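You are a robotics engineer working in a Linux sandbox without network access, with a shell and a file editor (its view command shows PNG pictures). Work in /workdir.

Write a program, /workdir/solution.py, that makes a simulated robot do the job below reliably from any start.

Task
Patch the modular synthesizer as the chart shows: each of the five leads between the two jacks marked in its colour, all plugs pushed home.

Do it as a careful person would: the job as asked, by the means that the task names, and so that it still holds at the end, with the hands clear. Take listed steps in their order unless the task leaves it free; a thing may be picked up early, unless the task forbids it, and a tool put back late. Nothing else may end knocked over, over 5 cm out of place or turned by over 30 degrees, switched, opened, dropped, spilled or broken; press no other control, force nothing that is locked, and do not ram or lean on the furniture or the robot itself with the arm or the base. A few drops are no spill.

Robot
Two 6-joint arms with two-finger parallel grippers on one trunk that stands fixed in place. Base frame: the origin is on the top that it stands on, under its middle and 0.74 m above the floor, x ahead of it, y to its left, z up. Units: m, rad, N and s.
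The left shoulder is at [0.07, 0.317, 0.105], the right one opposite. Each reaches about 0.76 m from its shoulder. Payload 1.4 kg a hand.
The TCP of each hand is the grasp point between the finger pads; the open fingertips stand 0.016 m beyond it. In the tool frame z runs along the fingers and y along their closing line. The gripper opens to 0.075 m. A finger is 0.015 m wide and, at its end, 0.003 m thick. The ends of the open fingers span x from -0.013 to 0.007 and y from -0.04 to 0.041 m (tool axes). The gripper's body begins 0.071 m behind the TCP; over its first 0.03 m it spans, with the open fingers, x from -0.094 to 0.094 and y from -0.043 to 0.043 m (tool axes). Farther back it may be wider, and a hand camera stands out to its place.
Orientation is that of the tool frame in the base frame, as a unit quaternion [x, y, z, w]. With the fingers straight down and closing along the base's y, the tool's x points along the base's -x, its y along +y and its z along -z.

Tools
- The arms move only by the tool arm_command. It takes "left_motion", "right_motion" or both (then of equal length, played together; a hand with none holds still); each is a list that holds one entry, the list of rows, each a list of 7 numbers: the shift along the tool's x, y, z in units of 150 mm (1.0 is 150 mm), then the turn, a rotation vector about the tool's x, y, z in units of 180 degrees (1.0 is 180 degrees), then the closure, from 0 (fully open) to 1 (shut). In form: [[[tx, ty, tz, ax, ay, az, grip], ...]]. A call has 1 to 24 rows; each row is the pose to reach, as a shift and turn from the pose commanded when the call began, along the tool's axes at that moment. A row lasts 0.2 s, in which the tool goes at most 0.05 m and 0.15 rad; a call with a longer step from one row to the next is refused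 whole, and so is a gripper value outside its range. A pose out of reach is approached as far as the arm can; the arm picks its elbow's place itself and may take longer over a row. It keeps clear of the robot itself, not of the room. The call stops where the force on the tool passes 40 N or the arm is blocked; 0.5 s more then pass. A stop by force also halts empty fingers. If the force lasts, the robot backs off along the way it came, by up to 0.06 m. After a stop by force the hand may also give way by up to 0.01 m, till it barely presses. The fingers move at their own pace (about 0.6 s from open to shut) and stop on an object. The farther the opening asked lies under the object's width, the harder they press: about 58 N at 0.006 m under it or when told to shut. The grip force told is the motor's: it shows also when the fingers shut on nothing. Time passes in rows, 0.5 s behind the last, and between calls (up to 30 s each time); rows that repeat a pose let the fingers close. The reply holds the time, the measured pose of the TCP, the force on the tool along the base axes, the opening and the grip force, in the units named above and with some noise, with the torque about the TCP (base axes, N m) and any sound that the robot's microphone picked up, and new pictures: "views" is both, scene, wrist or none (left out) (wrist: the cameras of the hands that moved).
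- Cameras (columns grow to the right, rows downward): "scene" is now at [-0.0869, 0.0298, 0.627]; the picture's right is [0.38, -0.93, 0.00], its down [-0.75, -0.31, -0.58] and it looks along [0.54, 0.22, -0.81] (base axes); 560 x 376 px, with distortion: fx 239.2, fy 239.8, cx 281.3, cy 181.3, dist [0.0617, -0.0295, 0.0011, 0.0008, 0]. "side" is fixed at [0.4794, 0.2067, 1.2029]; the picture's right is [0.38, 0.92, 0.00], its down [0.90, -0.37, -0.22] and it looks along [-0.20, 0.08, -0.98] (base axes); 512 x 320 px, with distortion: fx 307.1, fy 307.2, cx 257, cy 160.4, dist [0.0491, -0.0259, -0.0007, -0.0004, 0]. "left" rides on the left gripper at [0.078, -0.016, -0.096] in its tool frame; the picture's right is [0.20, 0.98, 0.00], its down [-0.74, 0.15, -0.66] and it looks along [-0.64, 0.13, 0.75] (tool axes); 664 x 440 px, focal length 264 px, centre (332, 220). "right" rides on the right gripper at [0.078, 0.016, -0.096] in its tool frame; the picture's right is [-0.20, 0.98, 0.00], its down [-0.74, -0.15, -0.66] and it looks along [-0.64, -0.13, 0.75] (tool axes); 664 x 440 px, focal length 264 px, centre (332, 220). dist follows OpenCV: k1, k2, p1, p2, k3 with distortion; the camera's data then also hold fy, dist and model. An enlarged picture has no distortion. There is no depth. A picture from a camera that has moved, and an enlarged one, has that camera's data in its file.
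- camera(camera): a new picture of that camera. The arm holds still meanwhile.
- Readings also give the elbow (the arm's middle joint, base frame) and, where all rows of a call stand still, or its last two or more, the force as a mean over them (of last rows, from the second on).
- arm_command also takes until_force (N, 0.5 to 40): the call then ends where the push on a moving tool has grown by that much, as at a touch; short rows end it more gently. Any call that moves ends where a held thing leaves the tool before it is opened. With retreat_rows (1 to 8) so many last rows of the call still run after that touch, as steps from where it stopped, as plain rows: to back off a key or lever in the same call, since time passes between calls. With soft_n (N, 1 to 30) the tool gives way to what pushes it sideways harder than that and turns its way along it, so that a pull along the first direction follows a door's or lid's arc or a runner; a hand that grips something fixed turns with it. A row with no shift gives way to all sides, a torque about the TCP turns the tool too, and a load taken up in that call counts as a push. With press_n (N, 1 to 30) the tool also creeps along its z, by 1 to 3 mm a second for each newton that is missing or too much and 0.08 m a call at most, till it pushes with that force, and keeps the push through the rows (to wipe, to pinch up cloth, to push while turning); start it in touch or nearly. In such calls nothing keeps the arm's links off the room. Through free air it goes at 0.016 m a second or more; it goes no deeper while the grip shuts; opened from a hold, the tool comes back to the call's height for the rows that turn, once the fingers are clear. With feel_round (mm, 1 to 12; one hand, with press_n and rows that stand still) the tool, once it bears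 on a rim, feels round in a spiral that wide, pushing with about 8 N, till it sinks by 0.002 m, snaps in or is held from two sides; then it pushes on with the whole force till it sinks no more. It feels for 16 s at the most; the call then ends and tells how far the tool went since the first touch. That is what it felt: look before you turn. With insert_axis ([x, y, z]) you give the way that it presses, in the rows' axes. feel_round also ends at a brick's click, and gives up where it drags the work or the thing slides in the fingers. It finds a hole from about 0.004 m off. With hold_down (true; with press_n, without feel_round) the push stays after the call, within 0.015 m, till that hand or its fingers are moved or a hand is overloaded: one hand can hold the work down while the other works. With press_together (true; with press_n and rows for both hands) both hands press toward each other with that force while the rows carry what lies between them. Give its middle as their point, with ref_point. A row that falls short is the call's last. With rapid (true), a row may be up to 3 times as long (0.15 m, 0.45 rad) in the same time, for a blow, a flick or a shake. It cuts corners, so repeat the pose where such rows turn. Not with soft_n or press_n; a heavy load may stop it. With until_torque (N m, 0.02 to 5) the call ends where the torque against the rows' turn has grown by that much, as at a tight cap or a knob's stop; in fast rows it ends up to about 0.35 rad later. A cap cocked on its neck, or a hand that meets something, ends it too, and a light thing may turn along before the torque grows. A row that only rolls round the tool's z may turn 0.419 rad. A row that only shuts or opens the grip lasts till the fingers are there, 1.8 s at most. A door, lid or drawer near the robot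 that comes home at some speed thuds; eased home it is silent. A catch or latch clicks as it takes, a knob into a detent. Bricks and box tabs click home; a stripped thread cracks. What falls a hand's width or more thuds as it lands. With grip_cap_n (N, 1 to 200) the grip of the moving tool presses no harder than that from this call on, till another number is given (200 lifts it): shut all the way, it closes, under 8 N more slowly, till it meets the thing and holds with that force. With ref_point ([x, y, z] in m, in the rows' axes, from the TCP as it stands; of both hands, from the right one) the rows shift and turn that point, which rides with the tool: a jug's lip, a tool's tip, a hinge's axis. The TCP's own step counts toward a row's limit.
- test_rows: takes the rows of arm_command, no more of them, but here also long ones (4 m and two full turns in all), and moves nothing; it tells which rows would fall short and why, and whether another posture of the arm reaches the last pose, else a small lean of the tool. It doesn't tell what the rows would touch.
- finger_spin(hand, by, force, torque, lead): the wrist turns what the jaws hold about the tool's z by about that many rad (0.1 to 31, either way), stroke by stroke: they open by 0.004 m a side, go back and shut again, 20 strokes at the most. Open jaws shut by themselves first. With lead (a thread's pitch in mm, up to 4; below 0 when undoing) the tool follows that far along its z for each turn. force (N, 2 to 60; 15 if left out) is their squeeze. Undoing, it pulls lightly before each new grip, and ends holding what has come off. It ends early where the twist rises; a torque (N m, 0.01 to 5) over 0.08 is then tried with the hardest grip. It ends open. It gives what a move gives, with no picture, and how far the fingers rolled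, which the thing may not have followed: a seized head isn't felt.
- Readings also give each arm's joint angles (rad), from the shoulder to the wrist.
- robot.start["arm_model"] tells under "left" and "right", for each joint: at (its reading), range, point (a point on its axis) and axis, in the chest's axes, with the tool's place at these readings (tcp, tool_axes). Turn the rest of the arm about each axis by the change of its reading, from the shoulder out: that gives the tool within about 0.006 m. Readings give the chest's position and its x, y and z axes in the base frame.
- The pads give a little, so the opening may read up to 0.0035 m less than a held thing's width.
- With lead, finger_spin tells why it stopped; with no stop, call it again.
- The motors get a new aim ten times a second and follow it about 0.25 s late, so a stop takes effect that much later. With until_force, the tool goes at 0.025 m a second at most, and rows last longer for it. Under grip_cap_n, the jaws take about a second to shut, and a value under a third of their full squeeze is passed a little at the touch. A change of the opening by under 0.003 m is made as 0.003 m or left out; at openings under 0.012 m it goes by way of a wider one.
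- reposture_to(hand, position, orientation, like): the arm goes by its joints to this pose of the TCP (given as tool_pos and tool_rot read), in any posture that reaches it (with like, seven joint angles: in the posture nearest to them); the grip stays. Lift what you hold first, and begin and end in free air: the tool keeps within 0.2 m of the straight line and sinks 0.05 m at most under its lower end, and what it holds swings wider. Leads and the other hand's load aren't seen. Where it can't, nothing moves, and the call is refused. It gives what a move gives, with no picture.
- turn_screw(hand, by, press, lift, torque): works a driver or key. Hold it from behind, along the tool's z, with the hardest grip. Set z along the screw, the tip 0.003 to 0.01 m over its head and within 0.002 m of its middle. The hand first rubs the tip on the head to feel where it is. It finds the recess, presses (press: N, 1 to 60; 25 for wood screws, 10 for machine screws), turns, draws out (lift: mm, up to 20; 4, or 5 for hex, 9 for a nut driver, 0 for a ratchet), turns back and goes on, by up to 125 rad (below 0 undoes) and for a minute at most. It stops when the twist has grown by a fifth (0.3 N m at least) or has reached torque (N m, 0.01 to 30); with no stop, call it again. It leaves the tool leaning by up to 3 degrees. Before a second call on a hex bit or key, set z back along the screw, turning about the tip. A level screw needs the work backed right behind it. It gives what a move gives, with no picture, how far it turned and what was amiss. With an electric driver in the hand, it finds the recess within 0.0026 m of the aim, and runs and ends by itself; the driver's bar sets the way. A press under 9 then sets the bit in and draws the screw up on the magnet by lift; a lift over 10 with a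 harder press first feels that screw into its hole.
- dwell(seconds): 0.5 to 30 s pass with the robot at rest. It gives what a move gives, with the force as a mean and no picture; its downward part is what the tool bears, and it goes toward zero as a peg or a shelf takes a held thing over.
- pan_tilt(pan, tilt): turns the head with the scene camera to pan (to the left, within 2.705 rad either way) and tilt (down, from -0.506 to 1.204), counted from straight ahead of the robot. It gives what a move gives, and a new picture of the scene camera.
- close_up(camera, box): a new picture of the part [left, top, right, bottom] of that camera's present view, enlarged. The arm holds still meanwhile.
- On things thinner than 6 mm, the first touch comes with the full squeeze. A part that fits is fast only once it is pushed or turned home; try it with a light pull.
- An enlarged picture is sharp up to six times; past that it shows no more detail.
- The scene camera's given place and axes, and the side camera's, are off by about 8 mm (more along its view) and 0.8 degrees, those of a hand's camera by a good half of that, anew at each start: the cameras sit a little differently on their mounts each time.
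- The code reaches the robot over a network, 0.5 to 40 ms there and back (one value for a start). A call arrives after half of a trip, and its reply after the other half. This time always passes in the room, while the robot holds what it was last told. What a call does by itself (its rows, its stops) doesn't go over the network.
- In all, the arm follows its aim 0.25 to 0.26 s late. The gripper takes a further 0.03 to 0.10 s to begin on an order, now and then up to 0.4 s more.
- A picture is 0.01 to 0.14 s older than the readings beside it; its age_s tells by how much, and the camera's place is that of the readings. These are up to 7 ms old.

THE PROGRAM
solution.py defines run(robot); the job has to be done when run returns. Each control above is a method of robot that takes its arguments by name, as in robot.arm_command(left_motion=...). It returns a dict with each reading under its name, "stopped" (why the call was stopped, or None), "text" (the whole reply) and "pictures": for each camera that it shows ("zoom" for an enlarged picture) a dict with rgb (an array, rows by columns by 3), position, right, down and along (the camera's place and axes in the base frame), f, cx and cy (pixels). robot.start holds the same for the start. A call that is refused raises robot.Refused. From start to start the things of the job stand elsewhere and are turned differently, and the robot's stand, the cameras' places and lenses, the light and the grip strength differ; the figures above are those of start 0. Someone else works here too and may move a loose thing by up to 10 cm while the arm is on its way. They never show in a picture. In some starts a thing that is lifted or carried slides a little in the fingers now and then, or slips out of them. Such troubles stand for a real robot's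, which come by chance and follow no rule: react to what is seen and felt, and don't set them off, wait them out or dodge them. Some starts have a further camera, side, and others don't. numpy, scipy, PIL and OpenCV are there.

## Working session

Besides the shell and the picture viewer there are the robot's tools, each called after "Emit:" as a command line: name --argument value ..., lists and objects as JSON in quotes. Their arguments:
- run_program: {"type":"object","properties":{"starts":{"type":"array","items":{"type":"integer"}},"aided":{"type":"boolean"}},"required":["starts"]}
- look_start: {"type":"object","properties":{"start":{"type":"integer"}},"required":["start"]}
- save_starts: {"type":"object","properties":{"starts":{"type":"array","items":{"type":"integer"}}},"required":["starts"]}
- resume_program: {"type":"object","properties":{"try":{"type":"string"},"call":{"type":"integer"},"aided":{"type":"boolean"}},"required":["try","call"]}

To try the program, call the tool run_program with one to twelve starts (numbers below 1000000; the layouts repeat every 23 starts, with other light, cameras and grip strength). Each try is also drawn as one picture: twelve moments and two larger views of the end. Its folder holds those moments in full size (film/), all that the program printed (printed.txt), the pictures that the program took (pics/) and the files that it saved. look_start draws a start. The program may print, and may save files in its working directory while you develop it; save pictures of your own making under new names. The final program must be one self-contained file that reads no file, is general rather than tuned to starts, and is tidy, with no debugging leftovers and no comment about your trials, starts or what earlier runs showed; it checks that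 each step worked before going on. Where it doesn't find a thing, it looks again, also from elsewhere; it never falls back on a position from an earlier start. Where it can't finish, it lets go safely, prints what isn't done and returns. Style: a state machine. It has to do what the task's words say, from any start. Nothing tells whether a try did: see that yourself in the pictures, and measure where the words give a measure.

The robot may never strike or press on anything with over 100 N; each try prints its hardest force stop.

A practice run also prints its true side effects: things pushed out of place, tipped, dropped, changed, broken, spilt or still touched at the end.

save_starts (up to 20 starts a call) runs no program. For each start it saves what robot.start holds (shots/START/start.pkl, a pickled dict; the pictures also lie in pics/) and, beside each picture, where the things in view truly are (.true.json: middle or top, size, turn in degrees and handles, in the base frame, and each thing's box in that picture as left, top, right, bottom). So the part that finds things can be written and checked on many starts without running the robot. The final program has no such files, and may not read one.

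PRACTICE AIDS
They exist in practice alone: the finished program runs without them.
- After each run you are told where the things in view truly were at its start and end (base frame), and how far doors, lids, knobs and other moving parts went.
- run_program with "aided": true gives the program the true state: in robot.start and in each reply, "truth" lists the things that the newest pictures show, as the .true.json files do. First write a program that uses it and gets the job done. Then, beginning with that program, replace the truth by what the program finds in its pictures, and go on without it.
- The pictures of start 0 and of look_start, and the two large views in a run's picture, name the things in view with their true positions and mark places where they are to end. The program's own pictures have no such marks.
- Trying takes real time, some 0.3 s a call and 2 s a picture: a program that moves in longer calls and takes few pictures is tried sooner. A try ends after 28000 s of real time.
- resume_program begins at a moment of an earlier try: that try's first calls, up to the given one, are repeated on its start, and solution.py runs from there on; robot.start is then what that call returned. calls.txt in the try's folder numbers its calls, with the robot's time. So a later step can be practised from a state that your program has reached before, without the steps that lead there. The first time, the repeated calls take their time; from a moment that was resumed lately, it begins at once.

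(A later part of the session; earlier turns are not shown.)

```bash
cd /workdir && cat src/e_arm.py src/f_room.py
```

```text
# ------------------------------------------------------------------ the arms

FULL_OPENING = 0.075
# The joints' stiffness in N m/rad, and by what share the links bend beyond what the joints read.
JOINT_STIFFNESS, UNREAD_FLEX = np.array([80.0, 80.0, 80.0, 10.0, 10.0, 10.0]), 0.3
# The spheres (x, y, z, radius) round the left hand that the robot keeps off its own arm.
GUARD_SPHERES = np.array([(0.0744, -0.0194, -0.1431, 0.0572), (-0.029, 0.0, -0.0484, 0.0859)])


class Hitch(Exception):
    """A step did not work out."""


class Kinematics:
    """Closed-form kinematics of one arm, from the model that the robot gives."""

    def __init__(self, start, side):
        model, used = start["arm_model"][side], [0, 1, 3, 4, 5, 6]
        chest = Pose(start["chest position"], np.transpose(start["chest axes"]))
        self.level = np.array([0, 0, np.pi / 2, 0, np.pi / 2, 0])
        self.range = np.array(model["range"])[used]
        chain, points, axes = chest, [], []
        for k, angle in zip(used, self.level):
            point, axis = np.array(model["point"][k]), unit(model["axis"][k])
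            points.append(chain.out(point))
            axes.append(chain.R @ axis)
            R = exp_rot(axis * (angle - model["at"][k]))
            chain = chain * Pose(point - R @ point, R)
        tool = chain * Pose(model["tcp"], Rotation.from_matrix(np.transpose(model["tool_axes"])).as_matrix())
        wrist = np.array([points[4][0], points[4][1], points[5][2]])
        self.base, self.wrist, self.tool_R = points[0] * [1, 1, 0], tool.into(wrist), tool.R
        self.shoulder = (points[1] - self.base)[[0, 2]]
        self.upper, self.fore = (points[2] - points[1])[[0, 2]], (points[3] - points[2])[[0, 2]]
        self.link = wrist[0] - points[3][0]
        self.signs = np.sign([axes[0][2], 1, 1, 1, axes[4][2], axes[5][0]])
        self.guard = GUARD_SPHERES * [1, 1 if side == "left" else -1, 1, 1]

    def outward(self, point):
        return bearing(np.asarray(point) - self.base)

    def facing(self, pose):
        """The bearing of the hand's camera side, counted without a jump over the wrist's whole range."""
        outward = self.outward(pose.out(self.wrist))
        return outward + (bearing(pose.R[:, 0]) - outward) % (2 * np.pi)

    def radius(self, point):
        return float(np.hypot(*(point - self.base)[:2]))

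    def joints(self, pose):
        """The joint angles for a tool pose, limits not applied; None if it is too far."""
        wrist = pose.out(self.wrist) - self.base
        turn = bearing(wrist)
        c, s = np.cos(turn), np.sin(turn)
        R = np.array([[c, s, 0], [-s, c, 0], [0, 0, 1]]) @ pose.R @ self.tool_R.T
        pitch, yaw = np.arctan2(-R[2, 0], R[0, 0]), np.arcsin(np.clip(R[1, 0], -1, 1))
        roll = np.arctan2(-R[1, 2], R[1, 1])
        reach = np.array([np.hypot(*wrist[:2]), wrist[2]]) - self.shoulder \
            - self.link * np.array([np.cos(pitch), -np.sin(pitch)])
        a, b, d = np.hypot(*self.upper), np.hypot(*self.fore), np.hypot(*reach)
        if not abs(a - b) < d < a + b - 0.001:
            return None
        upper = np.arctan2(reach[0], reach[1]) - np.arccos((a * a + d * d - b * b) / (2 * a * d))
        rest = reach - a * np.array([np.sin(upper), np.cos(upper)])
        fore = np.arctan2(rest[0], rest[1]) - np.arctan2(*self.fore)
        upper -= np.arctan2(*self.upper)
        return self.level + self.signs * [turn, upper, fore - upper, pitch - fore, yaw, roll]

    def links(self, q):
        """The places of shoulder, elbow, the forearm's end and the wrist at these joint angles."""
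        turn, *bends = (self.signs * (q - self.level))[:4]
        points = [self.shoulder]
        for (x, z), angle in zip((self.upper, self.fore, (self.link, 0.0)), np.cumsum(bends)):
            c, s = np.cos(angle), np.sin(angle)
            points.append(points[-1] + [c * x + s * z, c * z - s * x])
        return self.base + np.array(points) @ [heading(turn), UP]

    def tool(self, q):
        a = self.signs * (q - self.level)
        R = Rotation.from_euler("ZYZ", [a[0], a[1:4].sum(), a[4]]).as_matrix() @ exp_rot([a[5], 0, 0]) @ self.tool_R
        return Pose(self.links(q)[-1] - R @ self.wrist, R)

    def slack(self, pose):
        """How far a pose is within reach: rad to a joint's limit, or tenths of a metre to the arm's own body."""
        q = self.joints(pose)
        if q is None:
            return -1.0
        slack = min((q - self.range[:, 0]).min(), (self.range[:, 1] - q).min())
        if slack < -0.2:
            return float(slack)
        centres, (shoulder, elbow) = pose.out(self.guard[:, :3]), self.links(q)[:2]
        gaps = np.minimum(rod_distance(centres, self.base, self.base + 0.075 * UP) - 0.05,
                          rod_distance(centres, shoulder, elbow) - 0.0202) - self.guard[:, 3]
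        return float(min(slack, 10 * gaps.min()))

    def eased(self, pose, slack=0.05):
        """The pose, tipped or moved outwards as little as it takes to reach it; None if nothing helps."""
        out = heading(self.outward(pose.out(self.wrist)))
        changes = [(angle, shift) for angle in np.radians(np.arange(0, 61, 3)) for shift in np.arange(0, 0.07, 0.01)]
        for angle, shift in sorted(changes, key=lambda change: change[0] + 12 * change[1]):
            eased = Pose(pose.p + shift * out, exp_rot(np.cross(out, UP) * angle) @ pose.R)
            if self.slack(eased) > slack:
                return eased
        return None

    def loaded(self, pose, point, force):
        """The command under which the soft joints keep the tool at `pose` while its `point` pushes with `force`."""
        q = self.joints(pose)
        if q is None:
            return pose
        torque = np.array([(self.tool(q + dq).out(point) - pose.out(point)) @ force for dq in 1e-5 * np.eye(6)]) / 1e-5
        return self.tool(q + (1 + UNREAD_FLEX) * torque / JOINT_STIFFNESS)


class Arm:
    """One arm with its hand camera. `aim` is the commanded tool pose and `pose` the measured one."""

    def __init__(self, robot, side):
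        self.robot, self.side = robot, side
        self.kin = Kinematics(robot.start, side)
        self.absorb(robot.start)
        self.aim, self.jaws = self.pose, FULL_OPENING
        pictures = robot.start["pictures"]
        self.lens = View(pictures[side]) if side in pictures else self.look()
        self.mount = self.pose.inverse() * self.lens.pose

    def absorb(self, reply):
        side = self.side
        self.reply = reply
        self.pose = Pose(reply[side + "_tool_pos"], Rotation.from_quat(reply[side + "_tool_rot"]).as_matrix())
        self.opening = reply[side + "_opening"]

    def motion(self, poses):
        closure = float(np.clip(1 - self.jaws / FULL_OPENING, 0, 1))
        steps = [self.aim.inverse() * pose for pose in poses]
        return {self.side + "_motion": [[[*map(float, s.p / 0.15), *map(float, log_rot(s.R) / np.pi), closure]
                                         for s in steps]]}

    def reaches(self, poses):
        return "fall short" not in self.robot.test_rows(**self.motion(poses))["text"]

    def follow(self, poses, step=0.025, turn=0.1, hold=0, **options):
        """Go through the poses on straight lines, in rows of at most `step` and `turn`."""
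        rows, last = [], self.aim
        for pose in poses:
            shift, twist = pose.p - last.p, log_rot(last.R.T @ pose.R)
            n = max(1, int(np.ceil(max(np.linalg.norm(shift) / step, np.linalg.norm(twist) / turn))))
            rows += [Pose(last.p + shift * k / n, last.R @ exp_rot(twist * k / n)) for k in range(1, n + 1)]
            last = pose
        rows += [last] * hold
        for k in range(0, len(rows), 24):
            self.absorb(self.robot.arm_command(**self.motion(rows[k:k + 24]), **options))
            self.aim = rows[k:k + 24][-1]
            if "commanded pose is now the measured" in self.reply["text"]:
                self.aim = self.pose
                raise Hitch(self.reply["stopped"])

    def go(self, pose, **options):
        self.follow([pose], **options)

    def shift(self, delta, **options):
        self.go(self.aim.shifted(delta), **options)

    def corrected(self, target):
        """The command, moved by what the measured pose lacks of the target."""
        lag = self.aim.p - self.pose.p
        return Pose(target.p + unit(lag) * min(np.linalg.norm(lag), 0.012), target.R @ self.pose.R.T @ self.aim.R)

    def lag(self, direction, point=np.zeros(3)):
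        """How far a point of the tool trails its command."""
        return float((self.aim.out(point) - self.pose.out(point)) @ direction)

    def set_jaws(self, opening, **options):
        self.jaws = opening
        self.go(self.aim, **options)

    def look(self, centre=None, zoom=1.0):
        """A picture of the hand camera, enlarged about a point if one is given."""
        if centre is None:
            reply = self.robot.camera(camera=self.side)
            return View(reply["pictures"][self.side])
        self.lens.pose = self.pose * self.mount
        return enlarge(self.robot, self.side, self.lens, centre, zoom)


def enlarge(robot, camera, lens, centre, zoom):
    half = lens.size / (2.0 * zoom)
    middle = np.clip(lens.project(centre), half, lens.size - half)
    box = [float(v) for v in np.r_[middle - half, middle + half]]
    return View(robot.close_up(camera=camera, box=box)["pictures"]["zoom"])


class Head:
    """The scene camera on its pan and tilt mount."""

    def __init__(self, robot):
        self.robot = robot
        self.lens = View(robot.start["pictures"]["scene"])

    def look(self, centre, radius):
        """An undistorted picture of what lies within `radius` of a point; turns the head if it has to."""
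        sight = np.asarray(centre) - self.lens.pose.p
        half = self.lens.f * radius / np.linalg.norm(sight)
        if not self.lens.inside(self.lens.project(centre), min(1.3 * half, 0.4 * self.lens.size[1])):
            tilt = min(np.arctan2(-sight[2], np.hypot(*sight[:2])), 1.2)
            self.lens = View(self.robot.pan_tilt(pan=bearing(sight), tilt=float(tilt))["pictures"]["scene"])
        return enlarge(self.robot, "scene", self.lens, centre, max(self.lens.size[1] / (2 * half), 1.05))


# ------------------------------------------------------------------ keeping clear of things

# The hand as spheres in the tool frame: a finger (x, z, radius) and the body (x, y, z, radius).
FINGER = np.array([(0.004, 0.013, 0.003), (-0.010, 0.013, 0.003), (0.003, -0.003, 0.005), (-0.016, -0.003, 0.005),
                   (0.001, -0.028, 0.009), (-0.030, -0.028, 0.009), (0.000, -0.056, 0.013), (-0.048, -0.054, 0.013),
                   (-0.082, -0.072, 0.012)])
BODY = np.array([(x, y, -0.094, 0.023) for x in (-0.012, -0.070) for y in (-0.022, 0.022)]
                + [(-0.044, 0, -0.125, 0.042), (-0.044, 0, -0.166, 0.038)])
TABLE = (np.array([-0.08, -0.38]), np.array([0.53, 0.95]))
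BENCH = (np.array([0.508, -0.2, -1.0]), np.array([2.0, 2.0, 0.135]))
KNOB_ROW, CORD_ZONE, CORD_LENGTH = 0.078, 0.13, 0.36


def hand_spheres(arm, pose, opening):
    """Centres and radii of the spheres that cover a hand; the eight at the fingertips come first."""
    fingers = [(x, side * (opening / 2 + r), z, r) for x, z, r in FINGER for side in (-1, 1)]
    camera = [(*arm.mount.p, 0.017), (*(arm.mount.p + BODY[-2, :3]) / 2, 0.012)]
    spheres = np.r_[fingers, BODY, camera]
    return pose.out(spheres[:, :3]), spheres[:, 3]


class Cord:
    """The cord from a hand at `pose` to the lead's other end, which is `fixed` if that plug is seated.

    `winding` is the angle by which it is wound round the fingers.
    """

    def __init__(self, kin, pose, end, fixed, winding):
        self.kin, self.pose, self.end, self.fixed, self.winding = kin, pose, end, fixed, winding

    def moved(self, pose):
        turn = self.kin.facing(pose) - self.kin.facing(self.pose)
        orbit = wrap(bearing(self.end - pose.p) - bearing(self.end - self.pose.p))
        return Cord(self.kin, pose, self.end, self.fixed, self.winding + turn - orbit)

    def strain(self, held):
        """By how much the cord is drawn out beyond a safe length."""
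        plug = held.moved(self.pose)
        way = self.end - plug.point(PLUG_LENGTH)
        bends = np.arccos(np.clip([-plug.axis @ unit(way), -unit(way)[2]], -1, 1))
        wound = max(abs(self.winding) - 1.0 - 2.1 * abs(held.axis[0]), 0)
        needed = np.linalg.norm(way) + 0.018 * np.sum(bends - np.sin(bends)) + 0.03 * wound
        return self.fixed * max(needed - 0.8 * CORD_LENGTH, 0)


class Room:
    """Where the synthesizer, the chart and the seated plugs are, and how far the arms keep from them."""

    def __init__(self, arms):
        self.arms = arms
        self.panel = self.chart = None
        self.seated = {}

    def jack_point(self, jack, height=0.0):
        return self.panel.out(jack_place(jack) + UP * height)

    def free_jacks(self):
        return [jack for jack in JACKS if jack not in self.seated]

    def level_at(self, point):
        """The height of what lies under a point."""
        x, y, _ = self.panel.into(point)
        return PANEL_Z if CASE_X[0] < x < CASE_X[1] and abs(y) < CASE_Y and point[2] > PANEL_Z - 0.02 else 0.0

    def chart_distance(self, points):
        return box_distance(self.chart.into(points), [-0.3, -0.216, -0.2], [0.17, 0.216, 0.006])

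    def case_distance(self, points):
        return box_distance(self.panel.into(points), [CASE_X[0], -CASE_Y, -1.0], [CASE_X[1], CASE_Y, 0.002])

    def cord_distance(self, points):
        """The distance to the space over the panel that the cords of seated plugs may fill."""
        if not self.seated:
            return np.ones(len(points))
        places = np.array([jack_place(jack) for jack in self.seated])
        low, high = places.min(axis=0) - 0.06, places.max(axis=0) + [0.06, 0.06, CORD_ZONE]
        return box_distance(self.panel.into(points), low, high)

    def distance(self, points, ignore=None):
        """The distance to the nearest thing that stands on the table or beside it."""
        distances = [box_distance(points, *BENCH), rod_distance(points, 0 * UP, UP) - 0.04]
        if self.panel is not None:
            local = self.panel.into(points)
            knobs = box_distance(local, [KNOB_ROW - 0.011, -0.135, 0], [KNOB_ROW + 0.011, 0.135, 0.015])
            distances += [knobs, self.chart_distance(points)]
            distances += [rod_distance(local, jack_place(jack), jack_place(jack) + 0.04 * UP) - BARREL_RADIUS
                          for jack in self.seated if jack != ignore]
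        return np.min(distances, axis=0)

    def in_sight(self, eye, places, height):
        """Which places lie on the table (height 0) or the panel, with neither chart nor case in front of them."""
        def crosses(frame, low, high):
            a, b = frame.into(eye), frame.into(places)
            share = a[2] / np.where(b[..., 2] == a[2], 1e-9, a[2] - b[..., 2])
            at = (a + share[..., None] * (b - a))[..., :2]
            return (share > 0) & (share < 1.15) & np.all((at > low) & (at < high), axis=-1)

        on_case = crosses(self.panel, [CASE_X[0], -CASE_Y], [CASE_X[1], CASE_Y])
        if height:
            return on_case
        on_table = np.all((places[..., :2] > TABLE[0]) & (places[..., :2] < TABLE[1]), axis=-1)
        return on_table & ~on_case & ~crosses(self.chart, [-0.13, -0.2], [0.16, 0.2])

    def loose_plugs(self, view, colour, centre, half):
        """The plugs of a colour that lie about within `half` of `centre`; the clearest first."""
        def apart(plug, point):
            return np.linalg.norm(np.cross(point - plug.middle, unit(plug.middle - view.pose.p)))

        plugs = [plug for height in (0.0, PANEL_Z) for plug in
                 lying_plugs(view, colour, centre, half, height, lambda p: self.in_sight(view.pose.p, p, height))]
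        standing = [self.jack_point(jack, 0.0175) for jack in self.seated if self.seated[jack] == colour]
        loose = []
        for plug in sorted(plugs, key=lambda p: -p.score):
            if all(apart(plug, point) > 0.012 + 0.025 * plug.axis[2] ** 2 for point in standing) \
                    and all(apart(plug, other.middle) > 0.012 for other in loose) \
                    and self.case_distance(plug.middle) > -0.02:
                loose.append(plug)
        return loose

    def clutter(self, view, colour):
        """Places on the table where a picture shows leads of other colours."""
        places = grid(*(np.arange(low, high, 0.004) for low, high in zip(*TABLE)))
        pixels = view.project(places)
        others = sum(member for other, member in colour_maps(view).items() if other != colour)
        return places[(view.sample(others, pixels) > 0.5) & view.inside(pixels) & self.in_sight(view.pose.p, places, 0)]

    def clearance(self, arm, pose, opening, held=None, touching=False, ignore=None):
        """The least gap between the arm at this pose and anything else; negative if it can't take the pose.

        `held` is a plug in the tool frame. With `touching`, the fingertips may rest on the table or the panel.
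        """
        q = arm.kin.joints(pose)
        if q is None or arm.kin.slack(pose) < 0:
            return -1.0
        _, elbow, fore, _ = arm.kin.links(q)
        points, radii = hand_spheres(arm, pose, opening)
        points, radii = np.r_[points, np.linspace(fore, elbow, 5)], np.r_[radii, np.full(5, 0.036)]
        if held is not None:
            points = np.r_[points, pose.out([held.tip, held.middle, held.point(PLUG_LENGTH)])]
            radii = np.r_[radii, 0.003, BARREL_RADIUS, 0.003]
        ground = points[:, 2].copy() if self.panel is None else np.minimum(points[:, 2], self.case_distance(points))
        if touching:
            ground[:8] = 1.0 if self.level_at(pose.p) else self.case_distance(points[:8])
        gaps = [ground, self.distance(points, ignore)]
        for other in self.arms:
            if other is not arm:
                joints = [*other.kin.links(other.kin.joints(other.pose)), other.pose.p]
                gaps += [rod_distance(points, a, b) - 0.08 for a, b in zip(joints, joints[1:])]
        return float((np.min(gaps, axis=0) - radii).min())

    def route(self, arm, goal, held=None, cord=None):
        """Poses that lead from the arm's aim to the goal with the most room, and the least gap on the way."""
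        kin, start = arm.kin, arm.kin.eased(arm.aim, 0.0) or arm.pose

        def raised(pose, height, reach):
            offset = (pose.p - kin.base) * [1, 1, 0]
            p = kin.base + unit(offset) * np.clip(np.linalg.norm(offset), 0.2 * (reach < 1), reach)
            return kin.eased(Pose(p + UP * max(height, pose.p[2]), pose.R), 0.07)

        def sweep(corners):
            joints = [kin.joints(pose) for pose in corners]
            path = []
            for a, b in zip(joints, joints[1:]):
                n = int(np.abs((b - a) * [3, 3, 3, 2, 2, 1]).max() / 0.2) + 1
                path += [kin.tool(a + (b - a) * k / n) for k in range(1, n + 1)]
            return path[:-1] + [goal]

        options = [[]]
        for height in (0.11, 0.16, 0.21, 0.27):
            first, last = raised(start, height, 1.0), raised(goal, height, 1.0)
            options += [[first, last], [first, raised(start, height, 0.27), raised(goal, height, 0.27), last]]
        best = (np.inf, None, -1.0)
        for vias in options:
            if all(via is not None for via in vias):
                path = sweep([start, *vias, goal])
                cost, least, trailing = 0.0, np.inf, cord
                for before, pose in zip([start] + path, path):
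                    points, radii = hand_spheres(arm, pose, arm.jaws)
                    swept = np.linalg.norm(points - hand_spheres(arm, before, arm.jaws)[0], axis=1)
                    gap = max(self.clearance(arm, pose, arm.jaws, held), -0.05)
                    among_cords = np.clip(1 - (self.cord_distance(points) - radii) / 0.02, 0, 2)
                    trailing = trailing and trailing.moved(pose)
                    taut = trailing.strain(held) if trailing else 0.0
                    cost += swept.max() * (1 + 600 * max(0.025 - gap, 0) + 400 * taut) + 6 * (swept * among_cords).max()
                    least = min(least, gap)
                    if cost > best[0]:
                        break
                else:
                    best = (cost, path, least)
        return best[1:]
```

```bash
cd /workdir && cat src/g_plan.py
```

```text
# ------------------------------------------------------------------ choosing grips and places

WORK_OPENING, REGRIP_OPENING, HOVER, LOW = 0.033, 0.024, 0.065, 0.022
MOST_PITCH, LAST_SLANT = np.radians([104, 14])
ENTRY_DEPTH, ENTRY_FORCE, FULL_FORCE = 0.012, 9.0, 30.0


def cheapest(options):
    return min(options, key=lambda option: option[0])


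def backed(pose, distance):
    """The pose drawn back along the fingers."""
    return pose.shifted(-distance * pose.R[:, 2])


def afloat(room, plug):
    """Whether a plug's barrel is so high that the fingers need not go down to what it rests on."""
    return plug.point(PINCH_AT)[2] - room.level_at(plug.middle) > 0.022


def grip_pose(room, plug, R):
    """The tool pose that has a resting plug between the pads, the fingertips down on the surface if it lies flat."""
    pose = Pose(plug.point(PINCH_AT) - R @ PINCH, R)
    if afloat(room, plug):
        return backed(pose, -0.002)
    corners = pose.out([(x, y, FINGERTIP) for x in (-0.011, 0.005) for y in (-0.008, 0.008)])
    sunk = max(room.level_at(plug.middle), plug.point(PINCH_AT)[2] - 0.011) - corners[:, 2].min()
    return backed(pose, sunk / max(-R[2, 2], 0.5))


def hover_pose(arm, grip):
    """From where a grip is approached: back along the fingers, tipped as far as the reach demands."""
    return arm.kin.eased(backed(grip, HOVER)) or backed(grip, LOW)


def grip_room(room, arm, grip):
    """The least gap on the way down to a grip."""
    if arm.kin.slack(grip) < 0.04 or arm.kin.slack(backed(grip, LOW)) < 0.02:
        return -1.0
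    gap = room.clearance(arm, grip, WORK_OPENING, touching=True)
    if gap < 0:
        return gap
    return min(gap, *(room.clearance(arm, pose, WORK_OPENING, touching=True)
                      for pose in (backed(grip, LOW), hover_pose(arm, grip))))


GRIP_ROTS = np.array([exp_rot(heading(facing) * roll) @ hand_rot(facing, lean)
                      for facing in np.radians(np.arange(0, 360, 8)) for lean in np.radians(np.arange(-40, 31, 8))
                      for roll in np.radians(np.arange(-32, 33, 8))])


def best_grip(room, arm, plug, to_insert, present=None, limit=np.inf):
    """The cost and tool pose of the best grip on a resting plug, if there is one that costs less than `limit`.

    With `to_insert`, it is one from which the plug can be swung along the fingers. It stays near `present`.
    """
    rots = exp_rot(UP * bearing(plug.axis)) @ GRIP_ROTS
    x, y, z = (plug.axis @ rots).T
    skew, pitch, roll = np.abs(np.arcsin(np.clip(y, -1, 1))), np.arctan2(x, z), np.abs(np.arcsin(rots[:, 2, 1]))
    costs = 1.0 * skew + 2.5 * skew ** 2 + (0.4 if afloat(room, plug) else 1.0) * (1.2 * roll + 2 * roll ** 2) \
        + 0.3 * np.abs(np.arcsin(rots[:, 2, 0])) + np.where(skew > 0.55, np.inf, 0)
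    if to_insert:
        costs += 0.6 * np.maximum(np.abs(pitch) - 1.25, 0) + 0.2 * (pitch < -0.2) \
            + np.where(np.abs(pitch) > MOST_PITCH, np.inf, 0)
    if present is not None:
        costs += 0.3 * np.arccos(np.clip((np.sum(rots * present, axis=(1, 2)) - 1) / 2, -1, 1))
    best = (limit, None)
    for k in np.argsort(costs):
        if costs[k] >= best[0]:
            break
        grip = grip_pose(room, plug, rots[k])
        gap = grip_room(room, arm, grip)
        if gap > 0:
            cost = costs[k] + 40 * max(0.012 - gap, 0) + 2 * max(0.12 - arm.kin.slack(backed(grip, LOW)), 0)
            best = cheapest([best, (cost, grip)])
    return best


def best_drop(room, arm, held, cord, clutter):
    """The tool pose that lays a held plug on the table, at a free place that the left hand reaches with ease."""
    left, now = room.arms[0], held.moved(arm.pose)
    places, rots = [], []
    for x in np.arange(-0.06, 0.13, 0.02):
        for y in np.outer([-1, 1], CASE_Y + np.arange(0.06, 0.19, 0.02)).ravel():
            place = room.panel.out([x, y, -PANEL_Z])
            cost = 1.5 * np.linalg.norm(place - now.middle) + 2 * (abs(y) - CASE_Y) \
                + 8 * max(abs(left.kin.radius(place) - 0.31) - 0.05, 0)
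            cost += 20 * cord.fixed * max(np.linalg.norm(place - cord.end) - 0.7 * CORD_LENGTH, 0)
            if len(clutter):
                cost += 20 * max(0.055 - np.linalg.norm(clutter - place, axis=1).min(), 0)
            places.append((cost, place))
    for facing in bearing(arm.pose.R[:, 0]) + np.radians(np.arange(0, 360, 15)):
        for lean in np.radians(np.arange(-40, 31, 10)):
            R = hand_rot(facing, lean)
            rots.append((0.35 * turn_between(R, arm.pose.R) + 1.5 * abs((R @ held.axis)[2]), R))
    costs = np.add.outer([cost for cost, _ in places], [cost for cost, _ in rots])
    best = (np.inf, None)
    for i, j in zip(*np.unravel_index(np.argsort(costs, axis=None)[:6000], costs.shape)):
        if costs[i, j] >= best[0]:
            break
        R = rots[j][1]
        drop = Pose(places[i][1] - R @ held.middle, R)
        lowest = min(drop.out([held.tip, held.point(PLUG_LENGTH)])[:, 2].min() - 0.003, -BARREL_RADIUS,
                     drop.out([(x, 0, FINGERTIP) for x in (-0.011, 0.005)])[:, 2].min())
        drop = drop.shifted(-UP * lowest)
        gap = grip_room(room, arm, drop)
        if gap > 0.003:
            ends = drop.out([held.tip, held.point(PLUG_LENGTH + 0.02)])
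            cost = costs[i, j] + 30 * max(0.012 - gap, 0) + 30 * max(0.025 - room.case_distance(ends).min(), 0) \
                + 20 * cord.moved(drop).strain(held)
            best = cheapest([best, (cost, drop)])
    return best[1]


class Pivot:
    """A swing of a lightly held plug about its tip, which bears on a side of the case, till it is nearly upright.

    The hand pushes along `push`. Slants of the plug and leans of the fingers are counted towards it.
    """

    def __init__(self, held, wanted, spot, push, first_lean):
        self.pinch, self.push = pinch_on(held), push
        self.length = np.linalg.norm(held.tip - self.pinch)
        self.spot = spot + UP * np.clip(0.082 - self.length, 0.031, 0.042)
        self.sign = np.sign(pitch_in_hand(held) - wanted)
        self.leans = first_lean, LAST_SLANT - self.sign * wanted
        self.slant = self.sign * pitch_in_hand(held) + first_lean

    def pose(self, share, beyond=0.0):
        """The tool pose after a share of the swing, pushed on by `beyond`."""
        slant = np.interp(share, [0, 0.8], [max(self.slant, LAST_SLANT), LAST_SLANT])
        R = hand_rot(bearing(self.sign * self.push), self.sign * np.interp(share, [0.4, 1], self.leans))
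        pinch = self.spot + self.length * (UP * np.cos(slant) - self.push * np.sin(slant))
        return Pose(pinch + beyond * self.push - R @ self.pinch, R)


def best_pivot(room, arm, held, cord, wanted):
    """The best way to swing a held plug to the pitch `wanted`; None if there is no room for it."""
    options = []
    for side, x, skew, lean in product((-1, 1), np.arange(-0.04, 0.11, 0.02), np.radians(np.arange(-36, 37, 9)),
                                       np.radians([20, 10, 0, -10, -20, -30])):
        spot = room.panel.out([x, side * (CASE_Y + 0.003), -PANEL_Z])
        pivot = Pivot(held, wanted, spot, exp_rot(UP * skew) @ (-side * room.panel.R[:, 1]), lean)
        if LAST_SLANT < pivot.slant < 1.5:
            start = pivot.pose(0, -0.022)
            cost = 1.2 * max(pivot.slant - 0.95, 0) + 0.5 * abs(lean - pivot.leans[1]) + 0.5 * abs(skew) + skew ** 2 \
                + 2 * abs(x - 0.04) + 2 * np.linalg.norm(start.p - arm.pose.p) \
                + 25 * cord.moved(start).strain(held) + 0.15 * max(abs(cord.moved(start).winding) - np.pi, 0)
            options.append((cost, pivot))
    best = (np.inf, None)
    for cost, pivot in sorted(options, key=lambda option: option[0]):
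        if cost >= best[0]:
            break
        slack = min(arm.kin.slack(pivot.pose(*at)) for at in ((0, -0.022), (0, 0.015), (1, 0.02), (1, -0.03)))
        if slack > 0.03:
            gap = min(room.clearance(arm, pivot.pose(*at), 0.014) + extra
                      for *at, extra in ((0, -0.022, 0), (0, 0, 0), (0.4, 0, 0.004), (1, 0, 0.008)))
            if gap > 0:
                best = cheapest([best, (cost + 60 * max(0.014 - gap, 0) + 3 * max(0.1 - slack, 0), pivot)])
    return best[1]


def upright_pose(panel, held, R, jack, height):
    """The tool pose nearest to `R` that holds the plug square to the panel, its tip at a height over a jack."""
    R = least_rot(R @ held.axis, -panel.R[:, 2]) @ R
    return Pose(panel.out(jack_place(jack) + UP * height) - R @ held.tip, R)


def entry_pose(arm, panel, held, R, jack, height):
    """The upright pose, tipped about the plug's tip as little as the reach demands, and by what angle."""
    pose = upright_pose(panel, held, R, jack, height)
    tip, hinge = pose.out(held.tip), np.cross(heading(arm.kin.outward(pose.out(arm.kin.wrist))), UP)
    for angle in np.radians(sorted(np.arange(-7, 12.1), key=abs)):
        R = exp_rot(hinge * angle) @ pose.R
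        if arm.kin.slack(Pose(tip - R @ held.tip, R)) > 0.02:
            return Pose(tip - R @ held.tip, R), abs(angle)
    return pose, np.inf


def pressing_pose(arm, panel, held, R, jack, depth, force):
    """The command that pushes the held plug straight down a jack, in which it is `depth` deep."""
    return arm.kin.loaded(upright_pose(panel, held, R, jack, -depth), held.middle, -force * panel.R[:, 2])


def press_holds(room, arm, panel, held, facings, jack):
    """Ways to hold a plug that stands in a jack for pressing it home, as (cost, plug in the hand, orientation)."""
    holds = []
    for facing, pitch in product(facings, np.radians(np.arange(-24, 25, 6))):
        hold = plug_in_hand(held.colour, pitch, pinch_on(held), PINCH_AT + 0.003)
        pose = upright_pose(panel, hold, hand_rot(facing, -pitch), jack, -SHAFT_LENGTH)
        gap = room.clearance(arm, pose, REGRIP_OPENING, ignore=jack)
        if gap > 0:
            slack = arm.kin.slack(pressing_pose(arm, panel, hold, pose.R, jack, SHAFT_LENGTH, FULL_FORCE))
            holds.append((0.8 * abs(pitch) + 60 * max(0.01 - gap, 0) + 6 * max(0.15 - slack, 0), hold, pose.R))
    return holds


def best_stance(room, arm, held, cord, jack):
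    """The cost and orientation of the hand's best stance for putting the held plug into a jack."""
    options = []
    for facing in arm.kin.outward(room.jack_point(jack)) + np.radians(np.arange(75, 286, 7)):
        R = hand_rot(facing, -pitch_in_hand(held))
        (above, tipped), (entered, bent) = (entry_pose(arm, room.panel, held, R, jack, h) for h in (0.004, -ENTRY_DEPTH))
        gap = min(room.clearance(arm, pose, REGRIP_OPENING) for pose in (above, entered))
        if gap > 0 and tipped + bent < np.inf:
            slack = arm.kin.slack(arm.kin.loaded(entered, held.middle, -ENTRY_FORCE * UP))
            cost = 60 * max(0.012 - gap, 0) + 4 * max(0.12 - slack, 0) + 3 * tipped + 8 * bent
            trailing = cord.moved(above)
            options.append((cost + 0.15 * abs(trailing.winding) + 25 * trailing.strain(held), facing, R))
    best = (np.inf, None)
    for cost, facing, R in sorted(options, key=lambda option: option[0])[:10]:
        holds = press_holds(room, arm, room.panel, held, [facing], jack)
        if holds:
            best = cheapest([best, (cost + cheapest(holds)[0], R)])
    return best
```

```bash
cd /workdir && head -c 29000 src/h_job.py
```

```text
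# ------------------------------------------------------------------ the job

ORDER = ["yellow", "purple", "green", "blue", "red"]
HOME_RISE, SNAG_LAG = 0.0025, 0.013
MOST_STEPS, MOST_HITCHES = 900, 7


def post(arm, direction, reach, height, tilt):
    """A pose with the hand stretched out from its arm's foot, tipped outwards by `tilt` degrees."""
    return Pose(arm.kin.base + reach * heading(direction) + UP * height, hand_rot(direction + np.pi, -np.radians(tilt)))


def holds_barrel(arm):
    return arm.jaws == 0 and 0.0100 < arm.opening < 0.0165


class Job:
    """The state machine. Each state is a method that returns the next state, or None at the end."""

    def __init__(self, robot):
        self.robot, self.head = robot, Head(robot)
        self.left, self.right = Arm(robot, "left"), Arm(robot, "right")
        self.room = Room([self.left, self.right])
        self.rest = {self.left: post(self.left, 1.52, 0.36, 0.18, 17), self.right: post(self.right, -0.26, 0.22, 0.22, 20)}
        self.marked, self.whereabouts = {}, {}
        self.hitches, self.tries = Counter(), Counter()
        self.clutter = np.zeros((0, 3))
        self.arm, self.to_insert = self.left, False
        self.colour = self.jack = self.plug = self.grip = self.held = self.cord = None
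        self.panel = self.head_panel = self.stance = None
        self.depth, self.stretch = 0.0, 1.0
        self.home, self.inspected = set(), True

    # -- helpers

    def attempt(self, step, most):
        """Count a try at a step for the present plug."""
        self.tries[step] += 1
        if self.tries[step] > most:
            raise Hitch(f"too many tries to {step}")

    def travel(self, arm, goal):
        """Go to a pose in short stretches; back off where something holds the hand back."""
        laden = self.held is not None and arm is self.arm
        path = goal and self.room.route(arm, goal, *((self.held, self.cord) if laden else ()))[0]
        if not path:
            raise Hitch("no way there")
        path, stride = [arm.aim] + path, 3 if laden else 8
        for k in range(1, len(path), stride):
            arm.follow(path[k:k + stride], step=0.045, turn=0.145)
            if np.linalg.norm(arm.pose.p - arm.aim.p) > SNAG_LAG and "out of reach" not in arm.reply["text"]:
                arm.follow(path[max(k - 3, 0):k + stride][::-1], step=0.045, turn=0.145)
                raise Hitch("something holds the hand back")
            if laden:
                self.cord = self.cord.moved(arm.aim)
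        if np.linalg.norm(arm.pose.p - goal.p) > 0.025:
            raise Hitch("the arm did not get there")

    def make_way(self, arm):
        """Take the other arm out of this one's way."""
        if arm is self.left and np.linalg.norm(self.right.aim.p - self.rest[self.right].p) > 0.03:
            self.travel(self.right, self.rest[self.right])
        if arm is self.right and (self.left.aim.p[1] < 0.25 or self.left.aim.p[2] < 0.15):
            self.travel(self.left, post(self.left, 0.3, 0.24, 0.27, 30))

    def rise(self, arm, *heights):
        poses = [arm.kin.eased(arm.aim.shifted(UP * height)) for height in heights]
        arm.follow([pose for pose in poses if pose] or [arm.aim], step=0.015)

    def touch_down(self, arm, distance):
        """Go along the fingers till their tips bear, about `distance` ahead."""
        ahead = arm.pose.R[:, 2]
        arm.shift(ahead * (distance + 0.004), step=0.008)
        for _ in range(4):
            if arm.lag(ahead) > 0.0045:
                break
            arm.shift(ahead * 0.003)
        preload = 0.0025 + (WORK_OPENING / 2 - BARREL_RADIUS) * abs(arm.pose.R[2, 1])
        arm.shift(ahead * (preload - arm.lag(ahead)))

    def lean_on(self, arm, push, lag, most):
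        """Creep along `push` till the hand trails its command by `lag`; tells how far that was."""
        gone = 0.0
        while arm.lag(push) < lag and gone < most:
            step = float(np.clip(lag + 0.001 - arm.lag(push), 0.003, 0.007))
            arm.shift(push * step, step=0.005)
            gone += step
        return gone

    def push(self, rest, sunk, force):
        """Push the held plug down its jack, `sunk` below the command `rest`; tells how far below that it is then."""
        arm, down, point = self.left, -self.panel.R[:, 2], self.held.middle
        arm.go(arm.kin.loaded(rest.shifted(down * sunk), point, force * down), step=0.004, turn=0.04)
        return (arm.pose.out(point) - rest.out(point)) @ down - UNREAD_FLEX * arm.lag(down, point)

    def restretch(self, factor):
        """Move the held plug along the camera's line of sight, where one picture tells least."""
        eye = self.left.mount.p
        self.held = Plug(self.colour, self.held.middle + (factor - 1) * (self.held.tip - eye), self.held.axis, self.held.score)

    def measure_held(self):
        arm = self.left
        if not holds_barrel(arm):
            raise Hitch("the plug has left the fingers")
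        view = arm.look(arm.pose.out(self.held.point(0.040)), 3.6)
        view.pose = arm.mount
        held = held_plug(view, self.held)
        if held.score < 0.4:
            raise Hitch("no plug seen in the hand")
        self.held = held
        self.restretch(self.stretch)

    def measure_panel(self, reach=0.0):
        """Find the panel in the left hand's picture; `reach` is how far it may be from where it was seen last."""
        view = self.left.look()
        jacks = [jack for jack in self.room.free_jacks() if jack != self.jack or self.depth <= 0]
        guess = search_panel(view, self.panel, jacks, reach, 0.15) if reach else self.panel
        panel, seen = fit_panel(view, guess, jacks, 0.1 if reach else 0.02)
        if not seen:
            raise Hitch("the jacks are not seen")
        self.panel = panel
        return view

    def tip_over_jack(self):
        return self.panel.into(self.left.pose.out(self.held.tip)) - jack_place(self.jack)

    def choose_grip(self, plugs, present=None):
        """Choose a plug, a hand and a grip; tells whether there is any."""
        best, detour = (np.inf,), 1.0 + self.tries["move the plug nearer"]
        for arm, to_insert, extra in ((self.left, True, 0.0), (self.left, False, detour), (self.right, False, detour)):
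            for plug in plugs:
                cost = extra + 2 * (1 - plug.score) + 0.3 * (present is not None and arm is not self.arm)
                effort, grip = best_grip(self.room, arm, plug, to_insert, present if arm is self.arm else None, best[0] - cost)
                if grip:
                    best = (cost + effort, plug, arm, to_insert, grip)
        if len(best) > 1:
            self.plug, self.arm, self.to_insert, self.grip = best[1:]
            self.whereabouts[self.colour] = self.plug.middle
        return len(best) > 1

    def views(self):
        """Pictures of the table, first of where the present lead is likely to be, each with the area that it shows."""
        left, room = self.left, self.room
        likely = self.whereabouts.get(self.colour)
        spots = [room.panel.out([x, y, -PANEL_Z]) for x, y in ((0.06, 0.32), (0.06, -0.27), (0.15, 0.42), (-0.1, 0.27),
                                                              (-0.1, -0.27), (0.05, 0.08), (0.05, -0.08))]
        if likely is not None:
            spots = [likely] + sorted(spots, key=lambda spot: np.linalg.norm(spot - likely))
        right_side = room.panel.out([0.06, -0.33, -PANEL_Z])
        spots.insert(0 if likely is None or room.panel.into(likely)[1] < -CASE_Y else 2, None)
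        for spot in spots:
            if spot is None:
                self.make_way(self.left)
                yield self.head.look(right_side, 0.26), right_side, 0.32
            else:
                reach = float(np.clip(left.kin.radius(spot) - 0.1, 0.2, 0.4))
                self.travel(left, left.kin.eased(post(left, left.kin.outward(spot), reach, 0.22, 15)))
                yield left.look(), spot, 0.2

    # -- states

    def survey(self):
        """Find the synthesizer and read the chart."""
        for arm in (self.left, self.right):
            self.travel(arm, self.rest[arm])
        guess = Pose([0.21, 0.26, PANEL_Z], np.eye(3))
        for centre, radius in (([0.28, 0.26, 0.09], 0.26), ([0.3, 0.26, 0.1], 0.36)):
            view = self.head.look(centre, radius)
            panel, seen = fit_panel(view, search_panel(view, guess, JACKS, 0.13, 0.25), JACKS, 0.01)
            reading = read_chart(view, panel) if len(seen) >= 12 else None
            if reading:
                lift = UP * (PANEL_Z - panel.p[2])
                self.head_panel, self.room.panel = panel, Pose(panel.p + lift, exp_rot(UP * bearing(panel.R[:, 0])))
                self.room.chart, self.marked = reading[0].shifted(lift), reading[1]
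                return self.choose_lead
        return self.finish

    def choose_lead(self):
        self.tries.clear()
        leads = [colour for colour in ORDER
                 if self.hitches[colour] < MOST_HITCHES and not self.home.issuperset(self.marked[colour])]
        if not leads:
            return self.finish if self.inspected else self.inspect
        self.colour, self.inspected = min(leads, key=lambda colour: self.hitches[colour] // 4), False
        self.jack = next((jack for jack in self.marked[self.colour] if jack in self.room.seated.keys() - self.home), None)
        self.depth = 0.0
        return self.revisit if self.jack else self.search

    def search(self):
        for view, centre, half in self.views():
            if self.choose_grip(self.room.loose_plugs(view, self.colour, centre, half)[:2]):
                self.clutter = self.room.clutter(view, self.colour)
                return self.approach
        self.hitches[self.colour] += 2
        raise Hitch("no plug found that can be taken")

    def approach(self):
        """Come down over the plug, looking again at each stage."""
        self.attempt("reach the plug", 8)
        arm = self.arm
        self.make_way(arm)
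        arm.jaws = WORK_OPENING
        self.travel(arm, hover_pose(arm, self.grip))
        for zoom, half, within in ((1.5, 0.09, 0.13), (2.0, 0.04, 0.02)):
            before, place = self.grip, self.plug.middle
            plugs = [plug for plug in self.room.loose_plugs(arm.look(place, zoom), self.colour, place, half)
                     if np.linalg.norm(plug.middle - place) < within]
            found = self.choose_grip(plugs[:2], before.R)
            if not found or self.arm is not arm or turn_between(before.R, self.grip.R) > 0.6 \
                    or np.linalg.norm(before.p - self.grip.p) > 0.06:
                arm.go(hover_pose(arm, before))
                return self.approach if found else self.search
            arm.go(backed(self.grip, LOW))
        arm.go(arm.corrected(backed(self.grip, LOW)))
        return self.take

    def take(self):
        arm = self.arm
        if afloat(self.room, self.plug):
            arm.shift(LOW * arm.pose.R[:, 2], step=0.008)
        else:
            self.touch_down(arm, LOW)
        arm.set_jaws(0.0, hold=2, grip_cap_n=200)
        if not holds_barrel(arm):
            arm.set_jaws(WORK_OPENING)
            arm.follow([backed(self.grip, LOW), hover_pose(arm, self.grip)])
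            return self.approach
        self.held = plug_in_hand(self.colour, pitch_in_hand(self.plug.moved(self.grip.inverse())))
        seated = [jack for jack in self.marked[self.colour] if jack in self.room.seated]
        end = self.room.jack_point(seated[0], PLUG_LENGTH - SHAFT_LENGTH) if seated else self.plug.point(0.15)
        self.cord = Cord(arm.kin, arm.aim, end, bool(seated), wrap(bearing(-self.plug.axis) - bearing(end - arm.aim.p)))
        arm.follow([backed(self.grip, LOW), hover_pose(arm, self.grip)], step=0.015)
        if not holds_barrel(arm):
            raise Hitch("the plug has left the fingers")
        return self.choose_jack if self.to_insert else self.lay_down

    def lay_down(self):
        """Put the held plug on the table, where the left hand can take it afresh."""
        self.attempt("move the plug nearer", 4)
        arm = self.arm
        drop = best_drop(self.room, arm, self.held, self.cord, self.clutter)
        if drop is None:
            raise Hitch("no place to lay the plug")
        plug = self.held.moved(drop)
        self.travel(arm, hover_pose(arm, drop))
        self.whereabouts[self.colour] = plug.middle
        arm.follow([backed(drop, LOW), drop], step=0.012)
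        arm.set_jaws(WORK_OPENING)
        self.held = None
        arm.follow([backed(drop, LOW), hover_pose(arm, drop)])
        self.make_way(self.left)
        plug = Plug(self.colour, plug.middle * [1, 1, 0] + UP * BARREL_RADIUS, heading(bearing(plug.axis)), 1.0)
        return self.approach if self.choose_grip([plug]) else self.search

    def choose_jack(self):
        """The first plug of a lead goes where it leaves the second one near the case, with cord to spare."""
        side = np.sign(self.room.panel.into(self.plug.middle)[1])
        free = [jack for jack in self.marked[self.colour] if jack not in self.room.seated]
        self.jack = min(free, key=lambda jack: abs(CASE_Y - side * jack_place(jack)[1] - 0.11))
        self.measure_held()
        return self.turn_plug

    def turn_plug(self):
        """Swing the plug in the fingers, against a side of the case, till it points along them."""
        arm, room = self.left, self.room
        wanted = np.radians(np.interp(arm.kin.radius(room.jack_point(self.jack)), [0.10, 0.15], [-2, 7]))
        if -0.2 < pitch_in_hand(self.held) < 0.42:
            ideal = plug_in_hand(self.colour, wanted, pinch_on(self.held), np.linalg.norm(self.held.tip - pinch_on(self.held)))
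            (least, _), (cost, self.stance) = (best_stance(room, arm, held, self.cord, self.jack) for held in (ideal, self.held))
            if cost < least + 0.3 * max(self.tries["turn the plug"], 1):
                return self.carry
        self.attempt("turn the plug", 4)
        pivot = best_pivot(room, arm, self.held, self.cord, wanted)
        if pivot is None:
            raise Hitch("no room to turn the plug")
        self.travel(arm, pivot.pose(0, -0.022))
        arm.set_jaws(0.0, grip_cap_n=2)
        beyond = 0.002
        arm.go(pivot.pose(0, beyond), step=0.008)
        if pivot.slant > 1.05:
            beyond += self.lean_on(arm, pivot.push, 0.007, 0.02) - 0.003
        arm.follow([pivot.pose(share, beyond) for share in np.linspace(0, 1, 11)[1:]], step=0.007, turn=0.06)
        self.held = plug_in_hand(self.colour, wanted + 0.15 * pivot.sign, pivot.pinch, pivot.length)
        for _ in range(4):
            self.measure_held()
            short = pivot.sign * (pitch_in_hand(self.held) - wanted)
            if short < 0.06 or arm.lag(pivot.push) > 0.018:
                break
            arm.shift(pivot.push * min(short * pivot.length, 0.015), step=0.005)
        arm.set_jaws(0.0, hold=1, grip_cap_n=200)
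        arm.go(pivot.pose(1, -0.03), step=0.015)
        self.measure_held()
        return self.turn_plug

    def carry(self):
        arm, room = self.left, self.room
        self.panel = room.panel
        self.travel(arm, arm.kin.eased(upright_pose(room.panel, self.held, self.stance, self.jack, 0.06), 0.03))
        arm.go(entry_pose(arm, room.panel, self.held, self.stance, self.jack, 0.02)[0], step=0.015)
        return self.take_aim

    def take_aim(self):
        """Over the jack, see where the plug sits in the hand and where the panel lies under it."""
        self.attempt("meet the jack", 6)
        pitch = pitch_in_hand(self.held)
        self.measure_held()
        if abs(pitch_in_hand(self.held) - pitch) > 0.14:
            self.rise(self.left, 0.04)
            return self.turn_plug
        self.measure_panel(0.025)
        return self.align

    def align(self):
        """Bring the tip just over the jack, by the hand's camera."""
        arm = self.left
        for height in (0.012, 0.008) + (0.0055,) * 5:
            arm.go(arm.corrected(entry_pose(arm, self.panel, self.held, self.stance, self.jack, height)[0]))
            touching = arm.lag(-UP) > 0.007
            if height < 0.006 or touching:
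                self.measure_panel()
                miss = np.hypot(*self.tip_over_jack()[:2])
                if miss < 0.0008 or touching:
                    break
        return self.enter if miss < 0.002 else self.back_off

    def enter(self):
        """Feed the tip into the jack, as far as it goes with a light push."""
        arm, down = self.left, -self.panel.R[:, 2]
        arm.go(arm.corrected(entry_pose(arm, self.panel, self.held, self.stance, self.jack, -ENTRY_DEPTH)[0]), step=0.003)
        rest = arm.aim.shifted(-down * arm.lag(down, self.held.middle))
        if self.tip_over_jack()[2] < -0.003:
            self.push(rest, self.push(rest, 0.002, ENTRY_FORCE), 1.0)
        else:
            arm.go(rest, step=0.004)
        self.measure_panel()
        *aside, height = self.tip_over_jack()
        if height < -0.0055 and np.hypot(*aside) < 0.004:
            self.room.seated[self.jack], self.depth = self.colour, -height
            return self.regrip
        if abs(height) < 0.0055:
            eye = self.panel.into(arm.pose.out(arm.mount.p))[2]
            self.stretch = float(np.clip(self.stretch * eye / (eye - height), 0.97, 1.03))
        return self.back_off

    def back_off(self):
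        """Lift the tip off the panel for a new try; if it does not come up, it is in the jack after all."""
        arm, start = self.left, self.left.pose
        arm.go(start.shifted(0.006 * self.panel.R[:, 2]), step=0.004)
        if arm.lag(UP) > 0.0045 and np.hypot(*self.tip_over_jack()[:2]) < 0.003:
            arm.go(start)
            self.room.seated[self.jack], self.depth = self.colour, 0.009
            return self.regrip
        arm.follow([start.shifted(0.02 * self.panel.R[:, 2]),
                    entry_pose(arm, self.panel, self.held, self.stance, self.jack, 0.02)[0]], step=0.008)
        return self.take_aim

    def revisit(self):
        """Come down over a plug that stands in its jack but is not home."""
        arm, room = self.left, self.room
        self.arm, self.panel, self.depth = arm, room.panel, ENTRY_DEPTH
        facings = arm.kin.outward(room.jack_point(self.jack)) + np.radians(np.arange(75, 286, 15))
        holds = press_holds(room, arm, room.panel, plug_in_hand(self.colour, 0.0), facings, self.jack)
        if not holds:
            raise Hitch("the jack is out of reach")
        _, hold, R = cheapest(holds)
        arm.jaws = REGRIP_OPENING
        self.travel(arm, arm.kin.eased(upright_pose(room.panel, hold, R, self.jack, 0.06), 0.03))
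        arm.go(entry_pose(arm, room.panel, hold, R, self.jack, 0.03)[0], step=0.015)
        plug = standing_plug(self.measure_panel(0.025), self.colour, self.panel, self.jack)
        if plug.score > 0.4:
            self.depth = SHAFT_LENGTH - plug.rise
        arm.go(arm.corrected(entry_pose(arm, self.panel, hold, R, self.jack, 0.025 - self.depth)[0]), step=0.008)
        self.held = hold
        return self.regrip

    def regrip(self):
        """Let the plug stand free in the jack and take it anew, so that the fingers do not jam it."""
        arm, room = self.left, self.room
        self.attempt("press the plug home", 4)
        arm.set_jaws(REGRIP_OPENING)
        facings = bearing(arm.pose.R[:, 0]) + np.radians(np.arange(-24, 25, 8))
        holds = [(cost + turn_between(R, arm.pose.R), hold, R)
                 for cost, hold, R in press_holds(room, arm, self.panel, self.held, facings, self.jack)]
        holds.sort(key=lambda option: option[0])
        for _, hold, R in holds[:12] + holds[:1]:
            if arm.reaches([pressing_pose(arm, self.panel, hold, R, self.jack, SHAFT_LENGTH, FULL_FORCE)]):
                break
        self.held = hold
        target = upright_pose(self.panel, hold, R, self.jack, -self.depth)
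        arm.go(arm.corrected(target), step=0.006, turn=0.06)
        arm.go(arm.corrected(target))
        arm.set_jaws(0.0, hold=2)
        if not holds_barrel(arm):
            del room.seated[self.jack]
            raise Hitch("the plug has left the jack")
        return self.press

    def press(self):
        """Push straight down the jack, harder and harder, till the plug snaps home."""
        rest, sunk, force, snapped = self.left.aim, 0.0, ENTRY_FORCE, False
        for _ in range(12):
            before, sunk = sunk, self.push(rest, sunk + 0.002, force)
            if snapped or force >= FULL_FORCE and sunk - before < 0.001 or self.depth + sunk > SHAFT_LENGTH + 0.006:
                break
            snapped = "snap" in self.left.reply["text"]
            force = max(force, 18.0) if snapped else min(force + 5.0 * (sunk - before < 0.003), FULL_FORCE + 3)
        self.depth = min(self.depth + self.push(rest, sunk, 2.0), SHAFT_LENGTH)
        return self.check

    def check(self):
        """Open the fingers and see whether the plug is home."""
        self.left.set_jaws(REGRIP_OPENING + 0.004)
        plug = standing_plug(self.measure_panel(), self.colour, self.panel, self.jack)
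        if plug.score > 0.3:
            self.depth = SHAFT_LENGTH - plug.rise
        if self.depth < SHAFT_LENGTH - HOME_RISE:
            return self.regrip
        self.home.add(self.jack)
        return self.withdraw

    def withdraw(self):
        room, level = self.room, least_rot(self.panel.R[:, 2], UP)
        place = self.left.pose.p + level @ (self.panel.p - self.left.pose.p)
        shift = (place - room.panel.p) * [1, 1, 0] / (1 + len(room.seated)) * 1.5
        room.panel, room.chart = room.panel.shifted(shift), room.chart.shifted(shift)
        self.held = None
        self.rise(self.left, 0.04, 0.11)
        side = np.sign(room.panel.into(self.plug.middle)[1])
        self.whereabouts[self.colour] = room.panel.out([0.06, side * (CASE_Y + 0.1), -PANEL_Z])
        return self.choose_lead

    def recover(self):
        """After a hitch: put down what is still held, get the hand up, and look at the state of things."""
        arm = self.arm
        self.hitches[self.colour] += 1
        if self.held is not None and holds_barrel(arm) and self.jack not in self.room.seated and not self.tries["recover"]:
            self.tries.clear()
            self.tries["recover"] = 1
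            arm.set_jaws(0.0, grip_cap_n=200)
            self.rise(arm, 0.03)
            return self.lay_down
        if self.held is not None:
            self.whereabouts[self.colour], self.held = arm.pose.p * [1, 1, 0], None
        arm.set_jaws(WORK_OPENING, grip_cap_n=200)
        self.rise(arm, 0.04, 0.08)
        return self.inspect if self.room.seated else self.choose_lead

    def inspect(self):
        """With the arms out of the way, see whether the synthesizer has moved and how the plugs sit."""
        room = self.room
        for arm in (self.right, self.left):
            self.travel(arm, self.rest[arm])
        view = self.head.look(room.panel.p + 0.02 * UP, 0.17)
        guess = search_panel(view, self.head_panel, room.free_jacks(), 0.06, 0.2)
        panel, seen = fit_panel(view, guess, room.free_jacks(), 0.01)
        self.inspected = True
        if len(seen) < 3:
            return self.choose_lead
        shift, turn = (panel.p - self.head_panel.p) * [1, 1, 0], bearing(self.head_panel.R.T @ panel.R[:, 0])
        if np.linalg.norm(shift) > 0.007 or abs(turn) > 0.04:
            self.head_panel, room.panel = panel, Pose(room.panel.p + shift, exp_rot(UP * turn) @ room.panel.R)
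        for jack, colour in list(room.seated.items()):
            plug = standing_plug(view, colour, panel, jack)
            if plug.score > 0.6 and plug.rise > 2 * HOME_RISE:
                self.home.discard(jack)
        return self.choose_lead

    def finish(self):
        for arm in (self.right, self.left):
            self.travel(arm, self.rest[arm])
        return None


def run(robot):
    job = Job(robot)
    state = job.survey
    for _ in range(MOST_STEPS):
        try:
            state = state()
        except Hitch:
            state = job.recover
        if state is None:
            break
```

```bash
cd /workdir && tail -c +29001 src/h_job.py
```

```text
(no output)
```

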